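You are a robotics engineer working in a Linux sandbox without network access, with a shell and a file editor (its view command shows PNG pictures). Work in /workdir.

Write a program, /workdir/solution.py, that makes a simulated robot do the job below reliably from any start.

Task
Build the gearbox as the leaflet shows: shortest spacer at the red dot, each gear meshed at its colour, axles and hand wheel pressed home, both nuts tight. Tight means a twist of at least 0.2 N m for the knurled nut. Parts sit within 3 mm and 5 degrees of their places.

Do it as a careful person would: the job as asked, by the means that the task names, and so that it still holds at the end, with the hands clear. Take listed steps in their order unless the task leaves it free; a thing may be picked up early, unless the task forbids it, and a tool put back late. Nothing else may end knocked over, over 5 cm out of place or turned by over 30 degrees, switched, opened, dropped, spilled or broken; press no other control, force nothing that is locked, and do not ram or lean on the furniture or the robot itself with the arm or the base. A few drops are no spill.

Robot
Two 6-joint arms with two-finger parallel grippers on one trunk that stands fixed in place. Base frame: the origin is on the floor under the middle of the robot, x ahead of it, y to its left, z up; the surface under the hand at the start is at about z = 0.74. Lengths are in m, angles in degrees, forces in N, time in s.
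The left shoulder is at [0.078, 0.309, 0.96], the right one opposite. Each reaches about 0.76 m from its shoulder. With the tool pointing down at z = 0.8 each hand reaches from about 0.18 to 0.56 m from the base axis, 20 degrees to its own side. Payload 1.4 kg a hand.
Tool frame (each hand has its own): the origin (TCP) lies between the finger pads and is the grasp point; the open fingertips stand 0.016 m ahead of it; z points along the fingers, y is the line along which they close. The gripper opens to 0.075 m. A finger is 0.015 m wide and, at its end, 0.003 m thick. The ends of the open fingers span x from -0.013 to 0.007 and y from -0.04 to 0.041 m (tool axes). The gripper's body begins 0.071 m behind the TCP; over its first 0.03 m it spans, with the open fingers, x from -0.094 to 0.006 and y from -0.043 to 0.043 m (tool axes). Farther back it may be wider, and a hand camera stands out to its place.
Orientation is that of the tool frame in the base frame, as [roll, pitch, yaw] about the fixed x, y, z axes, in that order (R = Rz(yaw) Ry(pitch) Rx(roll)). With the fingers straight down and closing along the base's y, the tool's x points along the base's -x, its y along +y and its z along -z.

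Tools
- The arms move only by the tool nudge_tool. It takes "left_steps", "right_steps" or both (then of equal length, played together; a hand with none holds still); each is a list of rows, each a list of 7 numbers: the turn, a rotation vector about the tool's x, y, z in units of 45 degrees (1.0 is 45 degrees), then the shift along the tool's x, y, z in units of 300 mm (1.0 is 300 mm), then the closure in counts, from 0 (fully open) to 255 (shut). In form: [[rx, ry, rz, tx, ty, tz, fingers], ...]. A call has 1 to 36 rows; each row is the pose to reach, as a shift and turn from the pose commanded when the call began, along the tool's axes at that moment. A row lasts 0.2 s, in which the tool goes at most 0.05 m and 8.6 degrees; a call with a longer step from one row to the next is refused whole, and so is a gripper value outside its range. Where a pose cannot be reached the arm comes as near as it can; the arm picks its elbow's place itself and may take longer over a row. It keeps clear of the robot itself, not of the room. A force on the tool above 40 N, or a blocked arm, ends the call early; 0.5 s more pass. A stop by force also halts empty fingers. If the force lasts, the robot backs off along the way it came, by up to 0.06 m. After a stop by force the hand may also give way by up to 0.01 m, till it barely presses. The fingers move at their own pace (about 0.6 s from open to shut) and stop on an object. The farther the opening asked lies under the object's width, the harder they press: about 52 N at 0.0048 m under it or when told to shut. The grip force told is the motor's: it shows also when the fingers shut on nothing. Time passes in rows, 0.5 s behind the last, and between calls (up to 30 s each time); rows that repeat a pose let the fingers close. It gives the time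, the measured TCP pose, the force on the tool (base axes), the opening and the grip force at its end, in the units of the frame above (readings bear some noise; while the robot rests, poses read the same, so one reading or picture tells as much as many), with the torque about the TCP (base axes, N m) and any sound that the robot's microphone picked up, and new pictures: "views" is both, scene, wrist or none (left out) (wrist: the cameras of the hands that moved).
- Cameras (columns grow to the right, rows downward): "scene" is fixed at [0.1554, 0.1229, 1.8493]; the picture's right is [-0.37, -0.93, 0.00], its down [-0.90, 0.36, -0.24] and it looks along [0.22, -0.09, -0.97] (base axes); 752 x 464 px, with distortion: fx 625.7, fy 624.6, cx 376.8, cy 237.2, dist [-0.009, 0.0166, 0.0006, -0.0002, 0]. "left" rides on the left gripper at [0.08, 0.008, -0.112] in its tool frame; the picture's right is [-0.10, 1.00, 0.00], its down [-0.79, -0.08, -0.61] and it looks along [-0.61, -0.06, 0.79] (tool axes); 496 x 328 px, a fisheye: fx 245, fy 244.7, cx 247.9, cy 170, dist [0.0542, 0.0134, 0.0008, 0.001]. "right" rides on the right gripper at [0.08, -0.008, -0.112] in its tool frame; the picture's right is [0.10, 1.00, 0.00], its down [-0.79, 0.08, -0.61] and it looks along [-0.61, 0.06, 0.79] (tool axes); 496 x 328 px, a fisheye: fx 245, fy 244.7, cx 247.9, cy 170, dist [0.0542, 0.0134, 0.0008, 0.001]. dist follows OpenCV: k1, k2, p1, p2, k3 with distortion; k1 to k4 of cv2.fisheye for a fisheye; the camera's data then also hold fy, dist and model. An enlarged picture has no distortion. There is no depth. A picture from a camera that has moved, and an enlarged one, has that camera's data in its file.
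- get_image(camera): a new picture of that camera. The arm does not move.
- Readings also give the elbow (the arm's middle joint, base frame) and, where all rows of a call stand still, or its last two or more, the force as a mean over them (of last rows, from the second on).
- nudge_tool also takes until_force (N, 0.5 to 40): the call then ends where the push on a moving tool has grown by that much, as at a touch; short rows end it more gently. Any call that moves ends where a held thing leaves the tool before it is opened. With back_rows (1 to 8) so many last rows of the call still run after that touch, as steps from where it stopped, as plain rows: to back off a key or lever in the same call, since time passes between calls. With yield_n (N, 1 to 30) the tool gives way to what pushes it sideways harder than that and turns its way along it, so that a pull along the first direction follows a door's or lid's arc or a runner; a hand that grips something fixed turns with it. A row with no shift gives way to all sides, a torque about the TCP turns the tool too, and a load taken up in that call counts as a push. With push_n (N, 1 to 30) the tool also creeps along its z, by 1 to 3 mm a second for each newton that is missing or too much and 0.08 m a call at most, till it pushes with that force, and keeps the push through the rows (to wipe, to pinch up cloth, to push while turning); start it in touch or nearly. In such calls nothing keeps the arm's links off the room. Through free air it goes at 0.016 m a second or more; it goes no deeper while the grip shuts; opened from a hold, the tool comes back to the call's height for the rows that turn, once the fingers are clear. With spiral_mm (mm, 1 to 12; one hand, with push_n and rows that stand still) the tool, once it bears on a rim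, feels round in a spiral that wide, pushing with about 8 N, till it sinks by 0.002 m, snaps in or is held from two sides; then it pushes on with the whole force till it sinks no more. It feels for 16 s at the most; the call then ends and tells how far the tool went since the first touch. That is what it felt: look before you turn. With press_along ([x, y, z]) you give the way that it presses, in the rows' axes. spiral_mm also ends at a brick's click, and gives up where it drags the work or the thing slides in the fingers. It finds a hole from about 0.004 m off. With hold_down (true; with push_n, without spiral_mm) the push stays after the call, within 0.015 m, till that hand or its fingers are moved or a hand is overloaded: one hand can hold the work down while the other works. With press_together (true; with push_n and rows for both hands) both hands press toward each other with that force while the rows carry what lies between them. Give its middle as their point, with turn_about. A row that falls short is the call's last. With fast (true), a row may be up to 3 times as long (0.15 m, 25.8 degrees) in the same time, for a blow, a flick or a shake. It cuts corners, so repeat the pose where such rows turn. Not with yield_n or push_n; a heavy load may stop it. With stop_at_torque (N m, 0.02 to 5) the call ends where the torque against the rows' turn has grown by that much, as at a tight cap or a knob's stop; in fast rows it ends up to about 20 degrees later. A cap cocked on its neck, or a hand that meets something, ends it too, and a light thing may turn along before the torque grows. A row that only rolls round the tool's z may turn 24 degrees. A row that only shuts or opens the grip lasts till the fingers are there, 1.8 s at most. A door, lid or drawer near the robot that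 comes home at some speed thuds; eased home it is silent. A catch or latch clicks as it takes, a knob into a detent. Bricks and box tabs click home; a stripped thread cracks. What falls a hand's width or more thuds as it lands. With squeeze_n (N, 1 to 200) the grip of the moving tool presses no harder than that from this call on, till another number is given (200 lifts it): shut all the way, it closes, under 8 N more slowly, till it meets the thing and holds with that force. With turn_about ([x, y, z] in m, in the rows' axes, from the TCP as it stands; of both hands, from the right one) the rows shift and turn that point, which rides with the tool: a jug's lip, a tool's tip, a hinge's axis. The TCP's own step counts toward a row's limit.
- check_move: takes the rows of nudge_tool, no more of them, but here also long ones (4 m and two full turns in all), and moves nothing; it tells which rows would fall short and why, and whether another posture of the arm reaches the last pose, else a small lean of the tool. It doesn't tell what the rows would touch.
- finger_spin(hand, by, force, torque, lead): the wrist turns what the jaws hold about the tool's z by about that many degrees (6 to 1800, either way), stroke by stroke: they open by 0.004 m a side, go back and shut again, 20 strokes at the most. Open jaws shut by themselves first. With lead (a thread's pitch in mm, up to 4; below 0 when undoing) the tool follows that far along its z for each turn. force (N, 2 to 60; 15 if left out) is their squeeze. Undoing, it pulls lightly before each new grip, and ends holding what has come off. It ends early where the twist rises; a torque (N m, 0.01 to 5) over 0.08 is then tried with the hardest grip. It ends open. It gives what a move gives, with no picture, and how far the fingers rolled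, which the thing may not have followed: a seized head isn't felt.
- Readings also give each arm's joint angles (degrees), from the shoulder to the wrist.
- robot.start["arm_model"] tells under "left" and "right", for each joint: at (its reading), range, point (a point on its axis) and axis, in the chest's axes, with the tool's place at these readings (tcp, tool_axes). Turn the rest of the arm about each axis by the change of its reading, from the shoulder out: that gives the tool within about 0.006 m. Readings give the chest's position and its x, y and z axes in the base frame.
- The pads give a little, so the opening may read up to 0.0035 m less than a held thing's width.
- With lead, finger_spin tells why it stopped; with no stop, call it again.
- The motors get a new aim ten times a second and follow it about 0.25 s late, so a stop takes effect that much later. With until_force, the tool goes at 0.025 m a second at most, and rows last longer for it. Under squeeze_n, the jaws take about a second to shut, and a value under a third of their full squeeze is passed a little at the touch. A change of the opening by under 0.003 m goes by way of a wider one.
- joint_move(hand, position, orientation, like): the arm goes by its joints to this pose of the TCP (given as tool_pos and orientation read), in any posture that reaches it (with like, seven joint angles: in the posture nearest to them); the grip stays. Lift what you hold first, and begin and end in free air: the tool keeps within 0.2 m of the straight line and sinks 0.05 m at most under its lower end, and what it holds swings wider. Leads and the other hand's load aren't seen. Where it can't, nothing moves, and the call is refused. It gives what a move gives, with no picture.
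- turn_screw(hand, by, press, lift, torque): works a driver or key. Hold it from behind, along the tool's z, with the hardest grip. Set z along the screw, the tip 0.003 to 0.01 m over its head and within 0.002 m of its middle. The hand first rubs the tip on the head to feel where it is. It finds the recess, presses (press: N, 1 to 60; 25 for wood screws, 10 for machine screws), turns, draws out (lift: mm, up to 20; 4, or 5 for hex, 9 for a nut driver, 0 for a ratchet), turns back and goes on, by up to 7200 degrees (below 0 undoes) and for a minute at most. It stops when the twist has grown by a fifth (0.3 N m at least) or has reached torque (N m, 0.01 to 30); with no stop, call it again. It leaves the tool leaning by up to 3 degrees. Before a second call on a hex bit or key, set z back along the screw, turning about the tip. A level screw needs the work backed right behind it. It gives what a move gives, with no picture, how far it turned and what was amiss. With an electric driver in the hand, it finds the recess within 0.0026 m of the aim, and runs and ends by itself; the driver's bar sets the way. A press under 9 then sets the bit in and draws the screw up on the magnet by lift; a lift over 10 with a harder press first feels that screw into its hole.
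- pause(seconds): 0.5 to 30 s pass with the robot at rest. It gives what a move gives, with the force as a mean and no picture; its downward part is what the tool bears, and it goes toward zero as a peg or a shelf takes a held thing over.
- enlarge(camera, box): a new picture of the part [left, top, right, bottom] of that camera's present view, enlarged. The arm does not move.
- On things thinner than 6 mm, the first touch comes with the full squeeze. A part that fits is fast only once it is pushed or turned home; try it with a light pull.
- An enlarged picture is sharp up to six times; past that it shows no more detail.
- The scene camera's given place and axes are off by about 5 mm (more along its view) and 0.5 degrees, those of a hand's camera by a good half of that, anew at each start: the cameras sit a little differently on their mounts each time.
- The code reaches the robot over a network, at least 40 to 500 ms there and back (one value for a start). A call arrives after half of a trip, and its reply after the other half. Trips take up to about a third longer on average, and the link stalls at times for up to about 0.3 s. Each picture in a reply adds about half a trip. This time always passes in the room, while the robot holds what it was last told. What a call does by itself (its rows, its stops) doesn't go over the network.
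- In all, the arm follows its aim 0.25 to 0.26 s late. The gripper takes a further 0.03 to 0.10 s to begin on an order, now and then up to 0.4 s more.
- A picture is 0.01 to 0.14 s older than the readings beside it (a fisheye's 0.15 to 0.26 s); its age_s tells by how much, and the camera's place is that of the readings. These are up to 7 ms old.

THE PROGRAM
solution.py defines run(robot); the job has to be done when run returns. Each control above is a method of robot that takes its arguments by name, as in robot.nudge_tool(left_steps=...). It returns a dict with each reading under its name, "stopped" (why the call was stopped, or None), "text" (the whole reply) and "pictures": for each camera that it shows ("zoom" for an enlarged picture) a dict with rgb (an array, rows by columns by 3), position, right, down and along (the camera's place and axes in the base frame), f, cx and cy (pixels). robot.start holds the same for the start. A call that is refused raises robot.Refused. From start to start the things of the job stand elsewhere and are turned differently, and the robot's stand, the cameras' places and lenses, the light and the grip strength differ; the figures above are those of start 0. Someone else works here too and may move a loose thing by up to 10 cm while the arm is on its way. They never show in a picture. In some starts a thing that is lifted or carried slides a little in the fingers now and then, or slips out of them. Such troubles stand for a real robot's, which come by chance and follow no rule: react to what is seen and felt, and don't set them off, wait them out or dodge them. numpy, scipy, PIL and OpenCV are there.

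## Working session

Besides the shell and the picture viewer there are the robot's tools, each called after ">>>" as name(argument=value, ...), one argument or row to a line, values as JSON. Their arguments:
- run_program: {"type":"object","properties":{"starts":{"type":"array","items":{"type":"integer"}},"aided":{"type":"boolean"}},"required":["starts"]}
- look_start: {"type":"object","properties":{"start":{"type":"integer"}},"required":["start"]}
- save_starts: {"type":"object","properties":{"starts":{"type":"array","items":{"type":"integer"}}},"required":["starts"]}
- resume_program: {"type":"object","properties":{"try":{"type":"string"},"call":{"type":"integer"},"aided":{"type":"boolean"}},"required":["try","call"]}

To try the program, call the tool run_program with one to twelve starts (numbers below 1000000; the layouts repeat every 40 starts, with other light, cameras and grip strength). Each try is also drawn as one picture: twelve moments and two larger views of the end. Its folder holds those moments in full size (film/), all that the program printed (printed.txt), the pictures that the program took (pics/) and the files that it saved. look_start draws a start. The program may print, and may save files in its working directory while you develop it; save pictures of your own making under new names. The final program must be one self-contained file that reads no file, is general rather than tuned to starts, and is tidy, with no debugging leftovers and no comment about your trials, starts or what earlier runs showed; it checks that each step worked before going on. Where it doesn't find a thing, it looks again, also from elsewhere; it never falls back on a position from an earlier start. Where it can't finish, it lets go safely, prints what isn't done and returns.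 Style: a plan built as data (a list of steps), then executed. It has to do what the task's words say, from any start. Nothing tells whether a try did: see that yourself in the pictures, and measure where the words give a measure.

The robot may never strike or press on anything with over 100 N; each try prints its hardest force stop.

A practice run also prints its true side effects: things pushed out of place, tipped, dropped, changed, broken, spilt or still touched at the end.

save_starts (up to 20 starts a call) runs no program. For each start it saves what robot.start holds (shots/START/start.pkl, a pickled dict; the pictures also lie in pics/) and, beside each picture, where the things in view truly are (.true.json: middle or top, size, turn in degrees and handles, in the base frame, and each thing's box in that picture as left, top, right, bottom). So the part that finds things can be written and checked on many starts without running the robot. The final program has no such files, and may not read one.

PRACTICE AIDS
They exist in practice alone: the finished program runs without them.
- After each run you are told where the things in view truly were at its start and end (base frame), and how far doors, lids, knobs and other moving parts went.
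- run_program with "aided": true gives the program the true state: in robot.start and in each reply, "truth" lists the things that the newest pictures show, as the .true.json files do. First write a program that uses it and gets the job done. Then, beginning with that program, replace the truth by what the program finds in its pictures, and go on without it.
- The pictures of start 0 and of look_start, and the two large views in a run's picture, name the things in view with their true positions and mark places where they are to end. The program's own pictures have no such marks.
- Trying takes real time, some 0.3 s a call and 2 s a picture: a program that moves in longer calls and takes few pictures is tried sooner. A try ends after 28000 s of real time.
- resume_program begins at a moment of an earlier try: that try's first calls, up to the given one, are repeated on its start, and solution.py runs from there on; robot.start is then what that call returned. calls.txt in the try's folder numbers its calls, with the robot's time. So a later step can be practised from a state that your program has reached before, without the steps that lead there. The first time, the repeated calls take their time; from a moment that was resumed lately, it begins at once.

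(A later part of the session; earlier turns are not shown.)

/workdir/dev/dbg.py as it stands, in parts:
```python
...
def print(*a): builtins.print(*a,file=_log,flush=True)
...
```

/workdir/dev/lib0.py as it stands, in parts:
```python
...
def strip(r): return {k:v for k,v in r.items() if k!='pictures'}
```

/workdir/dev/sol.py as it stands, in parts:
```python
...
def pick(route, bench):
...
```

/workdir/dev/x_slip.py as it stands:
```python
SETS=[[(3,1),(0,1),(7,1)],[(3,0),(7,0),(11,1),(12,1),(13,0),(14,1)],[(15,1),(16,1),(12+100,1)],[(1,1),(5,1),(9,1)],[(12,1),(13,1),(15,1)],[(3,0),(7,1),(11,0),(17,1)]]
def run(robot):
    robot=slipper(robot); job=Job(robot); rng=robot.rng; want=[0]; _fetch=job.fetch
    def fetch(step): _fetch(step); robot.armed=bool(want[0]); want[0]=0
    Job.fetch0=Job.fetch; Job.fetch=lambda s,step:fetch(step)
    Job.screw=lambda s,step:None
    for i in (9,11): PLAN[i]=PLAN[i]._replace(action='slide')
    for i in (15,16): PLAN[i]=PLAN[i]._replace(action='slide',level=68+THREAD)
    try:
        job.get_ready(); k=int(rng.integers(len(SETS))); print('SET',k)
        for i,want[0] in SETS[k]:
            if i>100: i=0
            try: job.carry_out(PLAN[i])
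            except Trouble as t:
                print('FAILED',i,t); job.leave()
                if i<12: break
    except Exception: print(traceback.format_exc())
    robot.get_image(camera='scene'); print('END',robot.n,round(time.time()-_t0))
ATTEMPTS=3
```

>>> run_program(
  starts=[80,81,82,83,84,85,86,88,89,90,92,98],
  aided=true,
)

```text
start 80: the program ran to its end; ended at 1647 s after 746 calls; force stops 0; side effects: none; picture: runs/031_start80/film.png
truly, at the start (base frame, m): gearbox base middle [0.424, 0.061, 0.792], turned 174.0 degrees; shortest spacer middle [0.383, 0.295, 0.75], turned 178.0 degrees; red gearbox gear middle [0.346, -0.237, 0.755], turned -90.0 degrees; short spacer middle [0.314, 0.5, 0.752], turned 44.0 degrees; blue gearbox gear middle [0.377, -0.406, 0.751], turned 102.0 degrees; long spacer middle [0.41, 0.215, 0.762], turned -141.0 degrees; green gearbox gear middle [0.346, -0.157, 0.755], turned -90.0 degrees; longest spacer middle [0.454, 0.383, 0.768], turned 7.0 degrees; orange gearbox gear middle [0.421, -0.232, 0.761], turned -90.0 degrees; gearbox pillar middle [0.62, -0.204, 0.771], turned 31.0 degrees; gearbox pillar middle [0.565, -0.028, 0.771], turned -160.0 degrees; gearbox bridge middle [0.329, 0.322, 0.759], turned -92.0 degrees; steel axle middle [0.487, 0.396, 0.788], turned -92.0 degrees; steel axle middle [0.485, 0.342, 0.788], turned -92.0 degrees; steel axle middle [0.483, 0.287, 0.788], turned -92.0 degrees; steel axle middle [0.481, 0.232, 0.788], turned -92.0 degrees
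truly, at the end (base frame, m): gearbox base middle [0.424, 0.059, 0.792], turned 174.0 degrees; shortest spacer middle [0.383, 0.295, 0.75], turned 178.0 degrees; red gearbox gear middle [0.346, -0.237, 0.755], turned -90.0 degrees; short spacer middle [0.314, 0.5, 0.752], turned 44.0 degrees; blue gearbox gear middle [0.377, -0.406, 0.751], turned 102.0 degrees; long spacer middle [0.41, 0.215, 0.762], turned -141.0 degrees; green gearbox gear middle [0.346, -0.157, 0.755], turned -90.0 degrees; longest spacer middle [0.364, 0.065, 0.786], turned -106.0 degrees; orange gearbox gear middle [0.364, 0.065, 0.827], turned 84.0 degrees; gearbox pillar middle [0.532, 0.049, 0.793], turned 32.0 degrees; gearbox pillar middle [0.14, 0.099, 0.056], turned 56.0 degrees; gearbox bridge middle [0.363, 0.276, 0.758], turned -120.0 degrees; steel axle middle [0.485, 0.342, 0.788], turned -92.0 degrees; steel axle middle [0.483, 0.287, 0.788], turned -92.0 degrees; steel axle middle [0.481, 0.232, 0.788], turned -92.0 degrees; knurled nut middle [0.462, -0.152, 0.75], turned 46.0 degrees

start 81: the program ran to its end; ended at 807 s after 339 calls; force stops 0; side effects: none; picture: runs/031_start81/film.png
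truly, at the start (base frame, m): gearbox base middle [0.428, 0.036, 0.792], turned 117.0 degrees; shortest spacer middle [0.394, 0.28, 0.75], turned 90.0 degrees; red gearbox gear middle [0.298, -0.289, 0.755], turned -87.0 degrees; short spacer middle [0.463, 0.49, 0.752], turned -158.0 degrees; blue gearbox gear middle [0.371, -0.317, 0.755], turned -90.0 degrees; long spacer middle [0.339, 0.238, 0.762], turned 135.0 degrees; green gearbox gear middle [0.296, -0.157, 0.755], turned -90.0 degrees; longest spacer middle [0.344, 0.357, 0.768], turned -10.0 degrees; orange gearbox gear middle [0.371, -0.232, 0.761], turned -90.0 degrees; gearbox pillar middle [0.457, -0.453, 0.771], turned 140.0 degrees; gearbox pillar middle [0.381, -0.413, 0.771], turned -153.0 degrees; gearbox bridge middle [0.294, 0.322, 0.759], turned -89.0 degrees; steel axle middle [0.448, 0.405, 0.788], turned -89.0 degrees; steel axle middle [0.449, 0.35, 0.788], turned -89.0 degrees; steel axle middle [0.45, 0.295, 0.788], turned -89.0 degrees; steel axle middle [0.451, 0.24, 0.788], turned -89.0 degrees
truly, at the end (base frame, m): gearbox base middle [0.428, 0.036, 0.792], turned 117.0 degrees; shortest spacer middle [0.394, 0.28, 0.75], turned 90.0 degrees; red gearbox gear middle [0.302, -0.29, 0.755], turned -87.0 degrees; short spacer middle [0.463, 0.49, 0.752], turned -158.0 degrees; blue gearbox gear middle [0.375, -0.317, 0.755], turned -90.0 degrees; long spacer middle [0.339, 0.238, 0.762], turned 135.0 degrees; green gearbox gear middle [0.299, -0.158, 0.755], turned -90.0 degrees; longest spacer middle [0.344, 0.357, 0.768], turned -10.0 degrees; orange gearbox gear middle [0.374, -0.232, 0.761], turned -90.0 degrees; gearbox pillar middle [0.379, 0.132, 0.793], turned -54.0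 degrees; gearbox pillar middle [0.477, -0.06, 0.793], turned 9.0 degrees; gearbox bridge middle [0.294, 0.322, 0.759], turned -89.0 degrees; steel axle middle [0.448, 0.405, 0.788], turned -89.0 degrees; steel axle middle [0.449, 0.35, 0.788], turned -89.0 degrees; steel axle middle [0.45, 0.295, 0.788], turned -89.0 degrees; steel axle middle [0.451, 0.24, 0.788], turned -89.0 degrees

start 82: the program ran to its end; ended at 773 s after 351 calls; force stops 0; side effects: none; picture: runs/031_start82/film.png
truly, at the start (base frame, m): gearbox base middle [0.4, 0.042, 0.792], turned 117.0 degrees; shortest spacer middle [0.429, 0.305, 0.75], turned -95.0 degrees; red gearbox gear middle [0.346, -0.237, 0.755], turned -90.0 degrees; short spacer middle [0.409, 0.452, 0.756], turned 141.0 degrees; blue gearbox gear middle [0.376, -0.403, 0.751], turned 171.0 degrees; long spacer middle [0.39, 0.277, 0.762], turned 30.0 degrees; green gearbox gear middle [0.346, -0.157, 0.755], turned -90.0 degrees; longest spacer middle [0.475, 0.356, 0.768], turned -10.0 degrees; orange gearbox gear middle [0.454, -0.298, 0.761], turned 51.0 degrees; gearbox pillar middle [0.293, -0.427, 0.771], turned 140.0 degrees; gearbox pillar middle [0.55, 0.024, 0.771], turned 122.0 degrees; gearbox bridge middle [0.347, 0.343, 0.759], turned -95.0 degrees; steel axle middle [0.508, 0.409, 0.788], turned -95.0 degrees; steel axle middle [0.503, 0.354, 0.788], turned -95.0 degrees; steel axle middle [0.498, 0.299, 0.788], turned -95.0 degrees; steel axle middle [0.493, 0.244, 0.788], turned -95.0 degrees
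truly, at the end (base frame, m): gearbox base middle [0.4, 0.042, 0.792], turned 117.0 degrees; shortest spacer middle [0.429, 0.305, 0.75], turned -95.0 degrees; red gearbox gear middle [0.346, -0.237, 0.755], turned -90.0 degrees; short spacer middle [0.409, 0.452, 0.756], turned 141.0 degrees; blue gearbox gear middle [0.376, -0.403, 0.751], turned 171.0 degrees; long spacer middle [0.39, 0.277, 0.762], turned 30.0 degrees; green gearbox gear middle [0.346, -0.157, 0.755], turned -90.0 degrees; longest spacer middle [0.372, 0.096, 0.786], turned 142.0 degrees; orange gearbox gear middle [0.373, 0.097, 0.827], turned 111.0 degrees; gearbox pillar middle [0.293, -0.427, 0.771], turned 140.0 degrees; gearbox pillar middle [0.55, 0.024, 0.771], turned 122.0 degrees; gearbox bridge middle [0.347, 0.343, 0.759], turned -95.0 degrees; steel axle middle [0.508, 0.409, 0.788], turned -95.0 degrees; steel axle middle [0.503, 0.354, 0.788], turned -95.0 degrees; steel axle middle [0.493, 0.244, 0.788], turned -95.0 degrees; knurled nut middle [0.43, -0.17, 0.75], turned 11.0 degrees

start 83: the program ran to its end; ended at 572 s after 304 calls; force stops 0; side effects: none; picture: runs/031_start83/film.png
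truly, at the start (base frame, m): gearbox base middle [0.543, 0.043, 0.792], turned -91.0 degrees; shortest spacer middle [0.487, 0.302, 0.75], turned -123.0 degrees; red gearbox gear middle [0.409, -0.256, 0.755], turned -87.0 degrees; short spacer middle [0.532, 0.405, 0.756], turned -158.0 degrees; blue gearbox gear middle [0.52, -0.342, 0.755], turned -174.0 degrees; long spacer middle [0.575, 0.195, 0.758], turned 94.0 degrees; green gearbox gear middle [0.429, -0.046, 0.751], turned 112.0 degrees; longest spacer middle [0.507, 0.373, 0.768], turned -160.0 degrees; orange gearbox gear middle [0.519, -0.262, 0.761], turned 18.0 degrees; gearbox pillar middle [0.37, 0.054, 0.771], turned 106.0 degrees; gearbox pillar middle [0.559, -0.194, 0.775], turned -157.0 degrees; gearbox bridge middle [0.435, 0.359, 0.759], turned -87.0 degrees; steel axle middle [0.585, 0.448, 0.788], turned -87.0 degrees; steel axle middle [0.588, 0.393, 0.788], turned -87.0 degrees; steel axle middle [0.592, 0.338, 0.788], turned -87.0 degrees; steel axle middle [0.595, 0.283, 0.788], turned -87.0 degrees
truly, at the end (base frame, m): gearbox base middle [0.543, 0.043, 0.792], turned -91.0 degrees; shortest spacer middle [0.487, 0.302, 0.75], turned -123.0 degrees; red gearbox gear middle [0.409, -0.256, 0.755], turned -87.0 degrees; short spacer middle [0.532, 0.405, 0.756], turned -158.0 degrees; blue gearbox gear middle [0.52, -0.342, 0.755], turned -174.0 degrees; long spacer middle [0.575, 0.195, 0.758], turned 94.0 degrees; green gearbox gear middle [0.429, -0.046, 0.751], turned 112.0 degrees; longest spacer middle [0.542, -0.017, 0.786], turned 135.0 degrees; orange gearbox gear middle [0.543, -0.016, 0.827], turned 58.0 degrees; gearbox pillar middle [0.37, 0.054, 0.771], turned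 106.0 degrees; gearbox pillar middle [0.559, -0.194, 0.775], turned -157.0 degrees; gearbox bridge middle [0.435, 0.359, 0.759], turned -87.0 degrees; steel axle middle [0.585, 0.448, 0.788], turned -87.0 degrees; steel axle middle [0.592, 0.338, 0.788], turned -87.0 degrees; steel axle middle [0.595, 0.283, 0.788], turned -87.0 degrees; knurled nut middle [0.482, -0.202, 0.75], turned -5.0 degrees

start 84: the program ran to its end; ended at 747 s after 329 calls; force stops 0; side effects: none; picture: runs/031_start84/film.png
truly, at the start (base frame, m): gearbox base middle [0.488, 0.106, 0.792], turned -87.0 degrees; shortest spacer middle [0.495, 0.372, 0.75], turned -35.0 degrees; red gearbox gear middle [0.4, -0.212, 0.755], turned 87.0 degrees; short spacer middle [0.493, 0.508, 0.756], turned -87.0 degrees; blue gearbox gear middle [0.487, -0.285, 0.755], turned -88.0 degrees; long spacer middle [0.432, 0.343, 0.762], turned -64.0 degrees; green gearbox gear middle [0.406, -0.128, 0.755], turned -88.0 degrees; longest spacer middle [0.426, 0.424, 0.768], turned -162.0 degrees; orange gearbox gear middle [0.514, -0.185, 0.761], turned 117.0 degrees; gearbox pillar middle [0.371, 0.014, 0.771], turned 114.0 degrees; gearbox pillar middle [0.403, -0.31, 0.775], turned 103.0 degrees; gearbox bridge middle [0.376, 0.404, 0.759], turned -87.0 degrees; steel axle middle [0.527, 0.492, 0.788], turned -87.0 degrees; steel axle middle [0.53, 0.437, 0.788], turned -87.0 degrees; steel axle middle [0.533, 0.382, 0.788], turned -87.0 degrees; steel axle middle [0.536, 0.327, 0.788], turned -87.0 degrees
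truly, at the end (base frame, m): gearbox base middle [0.488, 0.106, 0.792], turned -87.0 degrees; shortest spacer middle [0.495, 0.372, 0.75], turned -35.0 degrees; red gearbox gear middle [0.4, -0.212, 0.755], turned 87.0 degrees; short spacer middle [0.493, 0.508, 0.756], turned -87.0 degrees; blue gearbox gear middle [0.487, -0.285, 0.755], turned -88.0 degrees; long spacer middle [0.432, 0.343, 0.762], turned -64.0 degrees; green gearbox gear middle [0.406, -0.128, 0.755], turned -88.0 degrees; longest spacer middle [0.49, 0.045, 0.786], turned 86.0 degrees; orange gearbox gear middle [0.514, -0.185, 0.761], turned 117.0 degrees; gearbox pillar middle [0.371, 0.014, 0.771], turned 114.0 degrees; gearbox pillar middle [0.403, -0.31, 0.775], turned 103.0 degrees; gearbox bridge middle [0.376, 0.404, 0.759], turned -87.0 degrees; steel axle middle [0.491, 0.045, 0.79], turned -136.0 degrees; steel axle middle [0.485, 0.166, 0.79], turned -127.0 degrees; steel axle middle [0.572, 0.239, 0.744], turned -155.0 degrees; steel axle middle [0.536, 0.327, 0.788], turned -96.0 degrees

start 85: the program ran to its end; ended at 865 s after 360 calls; force stops 0; side effects: none; picture: runs/031_start85/film.png
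truly, at the start (base frame, m): gearbox base middle [0.522, 0.154, 0.792], turned -2.0 degrees; shortest spacer middle [0.52, 0.346, 0.75], turned -91.0 degrees; red gearbox gear middle [0.446, -0.187, 0.755], turned -90.0 degrees; short spacer middle [0.552, 0.431, 0.756], turned 24.0 degrees; blue gearbox gear middle [0.47, -0.278, 0.755], turned 121.0 degrees; long spacer middle [0.502, 0.293, 0.762], turned -169.0 degrees; green gearbox gear middle [0.446, -0.107, 0.755], turned -90.0 degrees; longest spacer middle [0.551, 0.365, 0.768], turned 164.0 degrees; orange gearbox gear middle [0.521, -0.182, 0.761], turned -90.0 degrees; gearbox pillar middle [0.594, -0.135, 0.775], turned -141.0 degrees; gearbox pillar middle [0.708, -0.274, 0.771], turned -142.0 degrees; gearbox bridge middle [0.435, 0.378, 0.759], turned -91.0 degrees; steel axle middle [0.592, 0.455, 0.788], turned -91.0 degrees; steel axle middle [0.591, 0.4, 0.788], turned -91.0 degrees; steel axle middle [0.59, 0.345, 0.788], turned -91.0 degrees; steel axle middle [0.589, 0.29, 0.788], turned -91.0 degrees
truly, at the end (base frame, m): gearbox base middle [0.522, 0.154, 0.792], turned -2.0 degrees; shortest spacer middle [0.52, 0.346, 0.75], turned -91.0 degrees; red gearbox gear middle [0.446, -0.187, 0.755], turned -90.0 degrees; short spacer middle [0.552, 0.43, 0.756], turned 24.0 degrees; blue gearbox gear middle [0.47, -0.278, 0.755], turned 121.0 degrees; long spacer middle [0.502, 0.292, 0.762], turned -169.0 degrees; green gearbox gear middle [0.446, -0.107, 0.755], turned -90.0 degrees; longest spacer middle [0.551, 0.364, 0.768], turned 164.0 degrees; orange gearbox gear middle [0.521, -0.182, 0.761], turned -90.0 degrees; gearbox pillar middle [0.594, -0.135, 0.775], turned -141.0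 degrees; gearbox pillar middle [0.708, -0.274, 0.771], turned -142.0 degrees; gearbox bridge middle [0.435, 0.378, 0.759], turned -91.0 degrees; steel axle middle [0.592, 0.455, 0.788], turned -91.0 degrees; steel axle middle [0.591, 0.4, 0.788], turned -91.0 degrees; steel axle middle [0.462, 0.156, 0.79], turned -111.0 degrees; steel axle middle [0.531, 0.233, 0.744], turned -72.0 degrees

start 86: the program ran to its end; ended at 1075 s after 473 calls; force stops 0; side effects: none; picture: runs/031_start86/film.png
truly, at the start (base frame, m): gearbox base middle [0.467, 0.167, 0.792], turned 89.0 degrees; shortest spacer middle [0.479, 0.399, 0.75], turned -66.0 degrees; red gearbox gear middle [0.447, -0.149, 0.755], turned -87.0 degrees; short spacer middle [0.569, 0.552, 0.756], turned 146.0 degrees; blue gearbox gear middle [0.526, -0.226, 0.755], turned -87.0 degrees; long spacer middle [0.479, 0.354, 0.762], turned 116.0 degrees; green gearbox gear middle [0.443, -0.069, 0.755], turned -87.0 degrees; longest spacer middle [0.522, 0.466, 0.768], turned -93.0 degrees; orange gearbox gear middle [0.522, -0.141, 0.761], turned -87.0 degrees; gearbox pillar middle [0.601, -0.095, 0.775], turned 131.0 degrees; gearbox pillar middle [0.522, -0.349, 0.771], turned 62.0 degrees; gearbox bridge middle [0.436, 0.444, 0.759], turned -93.0 degrees; steel axle middle [0.595, 0.517, 0.788], turned -93.0 degrees; steel axle middle [0.592, 0.462, 0.788], turned -93.0 degrees; steel axle middle [0.59, 0.407, 0.788], turned -93.0 degrees; steel axle middle [0.587, 0.353, 0.788], turned -93.0 degrees
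truly, at the end (base frame, m): gearbox base middle [0.467, 0.167, 0.792], turned 89.0 degrees; shortest spacer middle [0.479, 0.399, 0.75], turned -66.0 degrees; red gearbox gear middle [0.447, -0.149, 0.755], turned -87.0 degrees; short spacer middle [0.569, 0.552, 0.756], turned 146.0 degrees; blue gearbox gear middle [0.526, -0.226, 0.755], turned -87.0 degrees; long spacer middle [0.479, 0.354, 0.762], turned 116.0 degrees; green gearbox gear middle [0.443, -0.069, 0.755], turned -87.0 degrees; longest spacer middle [0.469, 0.228, 0.786], turned 147.0 degrees; orange gearbox gear middle [0.469, 0.228, 0.827], turned -57.0 degrees; gearbox pillar middle [0.465, 0.059, 0.793], turned 154.0 degrees; gearbox pillar middle [0.669, 0.047, 0.75], turned 171.0 degrees; gearbox bridge middle [0.468, 0.168, 0.823], turned 89.0 degrees; steel axle middle [0.595, 0.517, 0.788], turned -93.0 degrees; steel axle middle [0.592, 0.462, 0.788], turned -93.0 degrees; steel axle middle [0.59, 0.407, 0.788], turned -93.0 degrees; steel axle middle [0.469, 0.227, 0.79], turned -112.0 degrees

start 88: the program ran to its end; ended at 955 s after 390 calls; force stops 0; side effects: none; picture: runs/031_start88/film.png
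truly, at the start (base frame, m): gearbox base middle [0.394, 0.088, 0.792], turned 157.0 degrees; shortest spacer middle [0.409, 0.286, 0.75], turned -103.0 degrees; red gearbox gear middle [0.346, -0.237, 0.755], turned -90.0 degrees; short spacer middle [0.344, 0.519, 0.752], turned 98.0 degrees; blue gearbox gear middle [0.421, -0.317, 0.755], turned -90.0 degrees; long spacer middle [0.375, 0.235, 0.762], turned 37.0 degrees; green gearbox gear middle [0.328, -0.053, 0.751], turned -154.0 degrees; longest spacer middle [0.368, 0.378, 0.768], turned -29.0 degrees; orange gearbox gear middle [0.421, -0.232, 0.761], turned -90.0 degrees; gearbox pillar middle [0.396, -0.421, 0.771], turned -133.0 degrees; gearbox pillar middle [0.599, -0.335, 0.771], turned -136.0 degrees; gearbox bridge middle [0.319, 0.328, 0.759], turned -89.0 degrees; steel axle middle [0.473, 0.411, 0.788], turned -89.0 degrees; steel axle middle [0.474, 0.356, 0.788], turned -89.0 degrees; steel axle middle [0.475, 0.301, 0.788], turned -89.0 degrees; steel axle middle [0.476, 0.246, 0.788], turned -89.0 degrees
truly, at the end (base frame, m): gearbox base middle [0.394, 0.088, 0.792], turned 157.0 degrees; shortest spacer middle [0.409, 0.286, 0.75], turned -103.0 degrees; red gearbox gear middle [0.346, -0.237, 0.755], turned -90.0 degrees; short spacer middle [0.344, 0.519, 0.752], turned 98.0 degrees; blue gearbox gear middle [0.421, -0.317, 0.755], turned -90.0 degrees; long spacer middle [0.375, 0.235, 0.762], turned 37.0 degrees; green gearbox gear middle [0.328, -0.053, 0.751], turned -154.0 degrees; longest spacer middle [0.368, 0.378, 0.768], turned -29.0 degrees; orange gearbox gear middle [0.421, -0.232, 0.761], turned -90.0 degrees; gearbox pillar middle [0.294, 0.13, 0.793], turned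 -37.0 degrees; gearbox pillar middle [0.494, 0.046, 0.793], turned -96.0 degrees; gearbox bridge middle [0.319, 0.328, 0.759], turned -89.0 degrees; steel axle middle [0.473, 0.411, 0.788], turned -89.0 degrees; steel axle middle [0.474, 0.356, 0.788], turned -89.0 degrees; steel axle middle [0.475, 0.301, 0.788], turned -89.0 degrees; steel axle middle [0.476, 0.246, 0.788], turned -89.0 degrees

start 89: the program ran to its end; ended at 1342 s after 724 calls; force stops 0; side effects: none; picture: runs/031_start89/film.png
truly, at the start (base frame, m): gearbox base middle [0.504, 0.107, 0.792], turned -87.0 degrees; shortest spacer middle [0.5, 0.356, 0.75], turned -116.0 degrees; red gearbox gear middle [0.405, -0.19, 0.755], turned -94.0 degrees; short spacer middle [0.541, 0.547, 0.752], turned -67.0 degrees; blue gearbox gear middle [0.475, -0.275, 0.755], turned -94.0 degrees; long spacer middle [0.437, 0.308, 0.762], turned 180.0 degrees; green gearbox gear middle [0.374, 0.042, 0.751], turned 24.0 degrees; longest spacer middle [0.486, 0.408, 0.768], turned -90.0 degrees; orange gearbox gear middle [0.508, -0.191, 0.761], turned -146.0 degrees; gearbox pillar middle [0.582, 0.15, 0.771], turned 11.0 degrees; gearbox pillar middle [0.584, -0.169, 0.775], turned -78.0 degrees; gearbox bridge middle [0.401, 0.383, 0.759], turned -90.0 degrees; steel axle middle [0.556, 0.463, 0.788], turned -90.0 degrees; steel axle middle [0.556, 0.408, 0.788], turned -90.0 degrees; steel axle middle [0.556, 0.353, 0.788], turned -90.0 degrees; steel axle middle [0.556, 0.298, 0.788], turned -90.0 degrees
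truly, at the end (base frame, m): gearbox base middle [0.504, 0.107, 0.792], turned -86.0 degrees; shortest spacer middle [0.5, 0.356, 0.75], turned -116.0 degrees; red gearbox gear middle [0.405, -0.19, 0.755], turned -94.0 degrees; short spacer middle [0.541, 0.547, 0.752], turned -67.0 degrees; blue gearbox gear middle [0.475, -0.275, 0.755], turned -94.0 degrees; long spacer middle [0.437, 0.308, 0.762], turned 180.0 degrees; green gearbox gear middle [0.374, 0.042, 0.751], turned 24.0 degrees; longest spacer middle [0.486, 0.408, 0.768], turned -90.0 degrees; orange gearbox gear middle [0.508, -0.191, 0.761], turned -146.0 degrees; gearbox pillar middle [0.43, -0.101, 0.758], turned 179.0 degrees; gearbox pillar middle [0.497, 0.215, 0.793], turned -48.0 degrees; gearbox bridge middle [0.401, 0.383, 0.759], turned -90.0 degrees; steel axle middle [0.556, 0.463, 0.788], turned -90.0 degrees; steel axle middle [0.556, 0.408, 0.788], turned -90.0 degrees; steel axle middle [0.556, 0.353, 0.788], turned -90.0 degrees; steel axle middle [0.556, 0.298, 0.788], turned -90.0 degrees

start 90: the program ran to its end; ended at 679 s after 320 calls; force stops 0; side effects: none; picture: runs/031_start90/film.png
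truly, at the start (base frame, m): gearbox base middle [0.372, 0.056, 0.792], turned -55.0 degrees; shortest spacer middle [0.366, 0.293, 0.75], turned -66.0 degrees; red gearbox gear middle [0.324, -0.286, 0.755], turned -154.0 degrees; short spacer middle [0.367, 0.526, 0.752], turned -79.0 degrees; blue gearbox gear middle [0.447, -0.427, 0.751], turned 53.0 degrees; long spacer middle [0.407, 0.256, 0.762], turned -90.0 degrees; green gearbox gear middle [0.341, -0.14, 0.755], turned -92.0 degrees; longest spacer middle [0.417, 0.356, 0.768], turned 4.0 degrees; orange gearbox gear middle [0.413, -0.218, 0.761], turned -92.0 degrees; gearbox pillar middle [0.401, -0.277, 0.775], turned 94.0 degrees; gearbox pillar middle [0.664, -0.255, 0.771], turned 68.0 degrees; gearbox bridge middle [0.322, 0.341, 0.759], turned -90.0 degrees; steel axle middle [0.477, 0.421, 0.788], turned -90.0 degrees; steel axle middle [0.477, 0.366, 0.788], turned -90.0 degrees; steel axle middle [0.477, 0.311, 0.788], turned -90.0 degrees; steel axle middle [0.477, 0.256, 0.788], turned -90.0 degrees
truly, at the end (base frame, m): gearbox base middle [0.372, 0.056, 0.792], turned -55.0 degrees; shortest spacer middle [0.366, 0.293, 0.75], turned -66.0 degrees; red gearbox gear middle [0.324, -0.286, 0.755], turned -154.0 degrees; short spacer middle [0.367, 0.526, 0.752], turned -79.0 degrees; blue gearbox gear middle [0.447, -0.427, 0.751], turned 53.0 degrees; long spacer middle [0.407, 0.256, 0.762], turned -90.0 degrees; green gearbox gear middle [0.341, -0.14, 0.755], turned -92.0 degrees; longest spacer middle [0.417, 0.356, 0.768], turned 4.0 degrees; orange gearbox gear middle [0.413, -0.218, 0.761], turned -92.0 degrees; gearbox pillar middle [0.31, 0.145, 0.793], turned -146.0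 degrees; gearbox pillar middle [0.433, -0.033, 0.793], turned -19.0 degrees; gearbox bridge middle [0.322, 0.341, 0.759], turned -90.0 degrees; steel axle middle [0.477, 0.421, 0.788], turned -90.0 degrees; steel axle middle [0.477, 0.366, 0.788], turned -90.0 degrees; steel axle middle [0.477, 0.311, 0.788], turned -90.0 degrees; steel axle middle [0.477, 0.256, 0.788], turned -90.0 degrees

start 92: the program ran to its end; ended at 879 s after 400 calls; force stops 0; side effects: none; picture: runs/031_start92/film.png
truly, at the start (base frame, m): gearbox base middle [0.379, -0.03, 0.792], turned 40.0 degrees; shortest spacer middle [0.406, 0.252, 0.75], turned -93.0 degrees; red gearbox gear middle [0.346, -0.287, 0.755], turned -90.0 degrees; short spacer middle [0.437, 0.382, 0.756], turned -32.0 degrees; blue gearbox gear middle [0.525, -0.488, 0.751], turned 127.0 degrees; long spacer middle [0.403, 0.198, 0.762], turned -93.0 degrees; green gearbox gear middle [0.266, -0.22, 0.751], turned 162.0 degrees; longest spacer middle [0.421, 0.31, 0.768], turned 21.0 degrees; orange gearbox gear middle [0.452, -0.335, 0.761], turned -90.0 degrees; gearbox pillar middle [0.36, -0.369, 0.775], turned 171.0 degrees; gearbox pillar middle [0.49, -0.265, 0.775], turned -76.0 degrees; gearbox bridge middle [0.323, 0.287, 0.759], turned -93.0 degrees; steel axle middle [0.482, 0.359, 0.788], turned -93.0 degrees; steel axle middle [0.479, 0.304, 0.788], turned -93.0 degrees; steel axle middle [0.476, 0.249, 0.788], turned -93.0 degrees; steel axle middle [0.473, 0.194, 0.788], turned -93.0 degrees
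truly, at the end (base frame, m): gearbox base middle [0.379, -0.03, 0.792], turned 40.0 degrees; shortest spacer middle [0.406, 0.253, 0.75], turned -93.0 degrees; red gearbox gear middle [0.346, -0.287, 0.755], turned -90.0 degrees; short spacer middle [0.437, 0.382, 0.756], turned -32.0 degrees; blue gearbox gear middle [0.525, -0.488, 0.751], turned 127.0 degrees; long spacer middle [0.403, 0.198, 0.762], turned -93.0 degrees; green gearbox gear middle [0.266, -0.22, 0.751], turned 162.0 degrees; longest spacer middle [0.426, 0.009, 0.786], turned 175.0 degrees; orange gearbox gear middle [0.452, -0.335, 0.761], turned -90.0 degrees; gearbox pillar middle [0.36, -0.369, 0.775], turned 171.0 degrees; gearbox pillar middle [0.49, -0.265, 0.775], turned -76.0 degrees; gearbox bridge middle [0.323, 0.287, 0.759], turned -93.0 degrees; steel axle middle [0.333, -0.069, 0.79], turned -153.0 degrees; steel axle middle [0.479, 0.304, 0.788], turned -93.0 degrees; steel axle middle [0.492, 0.145, 0.754], turned -158.0 degrees; steel axle middle [0.426, 0.008, 0.79], turned -114.0 degrees

start 98: the program ran to its end; ended at 608 s after 288 calls; force stops 0; side effects: none; picture: runs/031_start98/film.png
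truly, at the start (base frame, m): gearbox base middle [0.41, 0.046, 0.792], turned -81.0 degrees; shortest spacer middle [0.408, 0.3, 0.75], turned 124.0 degrees; red gearbox gear middle [0.339, -0.231, 0.755], turned 85.0 degrees; short spacer middle [0.496, 0.512, 0.752], turned -45.0 degrees; blue gearbox gear middle [0.421, -0.317, 0.755], turned -90.0 degrees; long spacer middle [0.409, 0.24, 0.762], turned 137.0 degrees; green gearbox gear middle [0.346, -0.157, 0.755], turned -90.0 degrees; longest spacer middle [0.419, 0.351, 0.768], turned -50.0 degrees; orange gearbox gear middle [0.421, -0.232, 0.761], turned -90.0 degrees; gearbox pillar middle [0.504, -0.296, 0.775], turned -177.0 degrees; gearbox pillar middle [0.503, 0.07, 0.771], turned -156.0 degrees; gearbox bridge middle [0.348, 0.321, 0.759], turned -88.0 degrees; steel axle middle [0.499, 0.407, 0.788], turned -88.0 degrees; steel axle middle [0.501, 0.352, 0.788], turned -88.0 degrees; steel axle middle [0.504, 0.297, 0.788], turned -88.0 degrees; steel axle middle [0.506, 0.242, 0.788], turned -88.0 degrees
truly, at the end (base frame, m): gearbox base middle [0.41, 0.046, 0.792], turned -81.0 degrees; shortest spacer middle [0.408, 0.3, 0.75], turned 124.0 degrees; red gearbox gear middle [0.339, -0.231, 0.755], turned 85.0 degrees; short spacer middle [0.52, 0.258, 0.75], turned -148.0 degrees; blue gearbox gear middle [0.421, -0.317, 0.755], turned -90.0 degrees; long spacer middle [0.409, 0.24, 0.762], turned 137.0 degrees; green gearbox gear middle [0.346, -0.157, 0.755], turned -90.0 degrees; longest spacer middle [0.419, 0.351, 0.768], turned -50.0 degrees; orange gearbox gear middle [0.421, -0.232, 0.761], turned -90.0 degrees; gearbox pillar middle [0.504, -0.296, 0.775], turned -177.0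 degrees; gearbox pillar middle [0.503, 0.07, 0.771], turned -156.0 degrees; gearbox bridge middle [0.347, 0.321, 0.759], turned -88.0 degrees; steel axle middle [0.407, 0.066, 0.79], turned -137.0 degrees; steel axle middle [0.501, 0.352, 0.788], turned -88.0 degrees; steel axle middle [0.504, 0.297, 0.788], turned -88.0 degrees; steel axle middle [0.602, 0.123, 0.744], turned 179.0 degrees
```

```bash
cd /workdir; cat > dev/sl.py <<'E'
import sys,re,glob
for f in sorted(glob.glob(f'/workdir/runs/{sys.argv[1]}*/log.txt')):
    print('#',f.split('/')[3]); out=''
    for l in open(f):
        l=l.strip()
        if l.startswith('== step'): out+='\n '+l.split(' real ')[1].split(' ',1)[1]+':'
        elif ' pick ' in l: m=re.search(r'(left|right) cost (\S+) lean (\S+).*high (\S+)',l); out+=' pick(%s c%s L%s h%s)'%(m[1][0],m[2],m[3],m[4])
        elif l.startswith('SLIP'): out+=' SLIP'
        elif 'EXAMINE' in l: out+=' '+l.split()[0]+(':-' if '] None' in l else ':'+re.search(r"tilt (\d+)",l)[1]+('o' if "'over'" in l else '')+'/'+(l.split(',')[-2].strip() if 'T[' in l else '?'))
        elif l.startswith('TAP'): out+=' +' if 'True' in l else ' x'
        elif l.startswith(('Looking','FAILED','The hands')) and 'slipped' not in l: out+=' ['+l.replace('Looking again, since ','')+']'
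        elif 'slipped' in l and not out.endswith('SLIP'): out+=' [REAL SLIP]'
        elif l.startswith('RESULT'): out+=' OK'
        elif 'Error' in l: out+=' '+l
    print(out[1:])
E
python3 dev/sl.py 031
```

```text
# 031_start80
 axle: pick(l c0.0 L20 h0) + OK
 48 mm spacer: pick(l c2.6 L0 h0) + OK
 orange gear: pick(r c1.1 L0 h0) SLIP c208:8/8 pick(r c1.1 L-5 h0) + OK
 pillar: pick(r c2.4 L35 h0) SLIP c283:90/90 pick(l c2.0 L-45 h2) x x + [the pillar is not to be seen at its seat.] c378:117/117 pick(r c2.3 L35 h0) + OK
 pillar: pick(l c5.6 L90 h2) c434:90/90 pick(r c1.3 L-45 h0) x + + [the pillar is not to be seen at its seat.] c566:- c575:- c584:- c592:0/0 [no hand gets at the pillar.] c632:- c640:- c648:- c656:- [FAILED 13 no pillar is to be seen]
 bridge: pick(l c0.7 L5 h0) SLIP c705:2/3 [no hand gets at the bridge.] c744:2/3 [FAILED 14 no hand gets at the bridge]
# 031_start81
 pillar: pick(r c1.3 L0 h0) SLIP c150:90/90 pick(r c1.2 L0 h0) + OK
 pillar: pick(r c1.5 L-55 h0) SLIP c229:78/102 pick(r c2.1 L-55 h5) + OK
 nut: pick(r c0.5 L0 h0) SLIP c309:- c317:1/? pick(r c0.5 L0 h0) + OK
# 031_start82
 axle: pick(l c0.0 L20 h0) + OK
 48 mm spacer: pick(l c4.1 L40 h0) SLIP c172:90/90 pick(l c6.5 L95 h0) c192:90/90 pick(r c3.2 L-45 h2) + OK
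 orange gear: pick(r c1.6 L20 h0) [the orange gear is not where it was.] pick(r c1.6 L20 h0) + OK
 hand wheel: pick(r c0.8 L20 h0) SLIP c326:0/? pick(r c0.8 L20 h0) + OK
# 031_start83
 axle: pick(l c0.4 L30 h0) + OK
 48 mm spacer: pick(l c3.9 L35 h0) SLIP c175:0/0 pick(l c4.0 L35 h0) + OK
 orange gear: pick(r c2.0 L30 h0) + OK
 hand wheel: pick(r c1.2 L30 h0) SLIP c276:15/? pick(r c1.9 L30 h0) + OK
# 031_start84
 axle: pick(l c0.0 L20 h0) SLIP c146:90/0 pick(l c0.0 L20 h0) + OK
 axle: pick(l c0.0 L20 h0) SLIP c220:- c229:0/0 pick(l c0.0 L20 h0) + OK
 48 mm spacer: pick(l c3.3 L20 h0) SLIP c302:0/0 pick(l c3.4 L20 h0) + OK
# 031_start85
 nut: pick(r c1.9 L35 h0) SLIP c154:0/? pick(r c1.9 L35 h0) x x + OK
 nut: pick(l c8.7 L50 h0) SLIP c249:- c257:0/? pick(l c1.9 L40 h0) + OK
 axle: pick(l c0.3 L20 h0) SLIP c333:90/90 pick(l c0.3 L20 h0) + OK
# 031_start86
 axle: pick(l c0.0 L20 h0) + OK
 48 mm spacer: pick(l c2.7 L0 h0) + OK
 orange gear: pick(l c2.6 L45 h0) SLIP c203:0/0 pick(l c2.6 L45 h0) + OK
 pillar: pick(r c2.0 L30 h0) SLIP c278:89/90 pick(r c2.2 L35 h0) + OK
 pillar: [no hand gets at the pillar.] c349:91/90 [no hand gets at the pillar.] c389:- c398:1/0 [FAILED 13 no hand gets at the pillar]
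 bridge: pick(l c0.5 L0 h0) SLIP c449:1/0 pick(l c1.5 L0 h8) + OK
# 031_start88
 pillar: pick(r c2.0 L30 h0) SLIP c160:- c168:0/0 pick(r c2.0 L30 h0) + OK
 pillar: pick(r c1.6 L20 h0) SLIP c241:0/0 pick(r c1.6 L20 h0) + OK
 nut: pick(r c1.5 L30 h0) [the nut is not where it was.] pick(l c1.3 L25 h0) SLIP c352:- c362:1/? pick(l c1.3 L20 h0) + OK
# 031_start89
 pillar: pick(l c1.7 L20 h0) SLIP c146:90/90 pick(r c3.2 L60 h0) + OK
 pillar: pick(l c10.4 L110 h5) c195:91/90 pick(r c1.2 L-45 h0) SLIP c245:82/82 pick(l c1.3 L-40 h0) x x x x x x x x x x x x x x [the pillar does not go on.] x x x x x x x x x x x x x + [FAILED 13 the pillar does not go on]
 nut: pick(l c1.7 L35 h0) SLIP c698:0/? pick(l c1.7 L35 h0) + OK
# 031_start90
 pillar: pick(r c1.8 L25 h0) SLIP c146:90/90 pick(r c1.3 L-45 h0) + OK
 pillar: pick(r c2.4 L40 h0) SLIP c222:90/90 pick(r c1.2 L-50 h0) + OK
 nut: pick(r c1.1 L20 h0) SLIP c298:1/? pick(r c1.1 L20 h0) + OK
# 031_start92
 axle: pick(l c0.0 L20 h0) SLIP c148:- c157:- c166:- c176:- c184:- pick(l c0.0 L20 h0) + OK
 axle: pick(l c0.0 L20 h0) SLIP c256:- c266:- c274:- c283:- c292:- pick(l c0.0 L20 h0) + OK
 48 mm spacer: pick(l c2.8 L0 h0) SLIP c371:0/0 pick(l c2.7 L0 h0) + OK
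# 031_start98
 axle: pick(l c0.0 L20 h0) SLIP c153:- c162:- c171:86/90 pick(l c0.0 L20 h0) + OK
 24 mm spacer: pick(l c2.8 L0 h0) SLIP c246:90/90 [no hand gets at the 24 mm spacer.] c286:90/90 [FAILED 5 no hand gets at the 24 mm spacer]
```

```bash
cd /workdir; wc -l src/*; ls dev; ls runs 2>/dev/null | tail -15; ls
```

```text
   175 src/10_base.py
   231 src/20_arm.py
   264 src/30_vision.py
   180 src/40_shapes.py
    60 src/45_parts.py
    76 src/50_calib.py
   149 src/60_bench.py
   194 src/65_search.py
   225 src/70_room.py
   148 src/75_hands.py
   139 src/77_stray.py
   276 src/80_mount.py
    86 src/85_screw.py
   210 src/90_job.py
  2413 total
__pycache__
build.py
cases.py
ck.py
cl.py
dbg.py
dc.py
drops.py
ed.py
em0.py
em1.py
em2.py
em3.py
em4.py
fake.py
fing0.py
ga.py
gb.py
gd.py
lib0.py
mkcases.py
mkstate.py
mv.py
pnp.pkl
pnp0.py
rec.py
replay.py
sl.py
slip.py
sm.py
sol.py
sol026.py
sol027.py
st.py
t_base.py
t_fall.py
t_loc.py
t_look.py
t_plan.py
t_seat.py
t_shape.py
t_size.py
t_stock.py
t_stray.py
taps.py
tl.py
tp.py
trk.py
viz.py
x_all.py
x_axle.py
x_close.py
x_drop.py
x_far.py
x_full.py
x_joint.py
x_lib.py
x_probe.py
x_rep.py
x_slip.py
x_sp.py
x_survey.py
x_t.py
x_touch.py
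030_start52
030_start54
030_start56
031_start80
031_start81
031_start82
031_start83
031_start84
031_start85
031_start86
031_start88
031_start89
031_start90
031_start92
031_start98
dev
locate.pkl
log.txt
mont.py
pics
runs
shots
solution.py
src
start0
state
```

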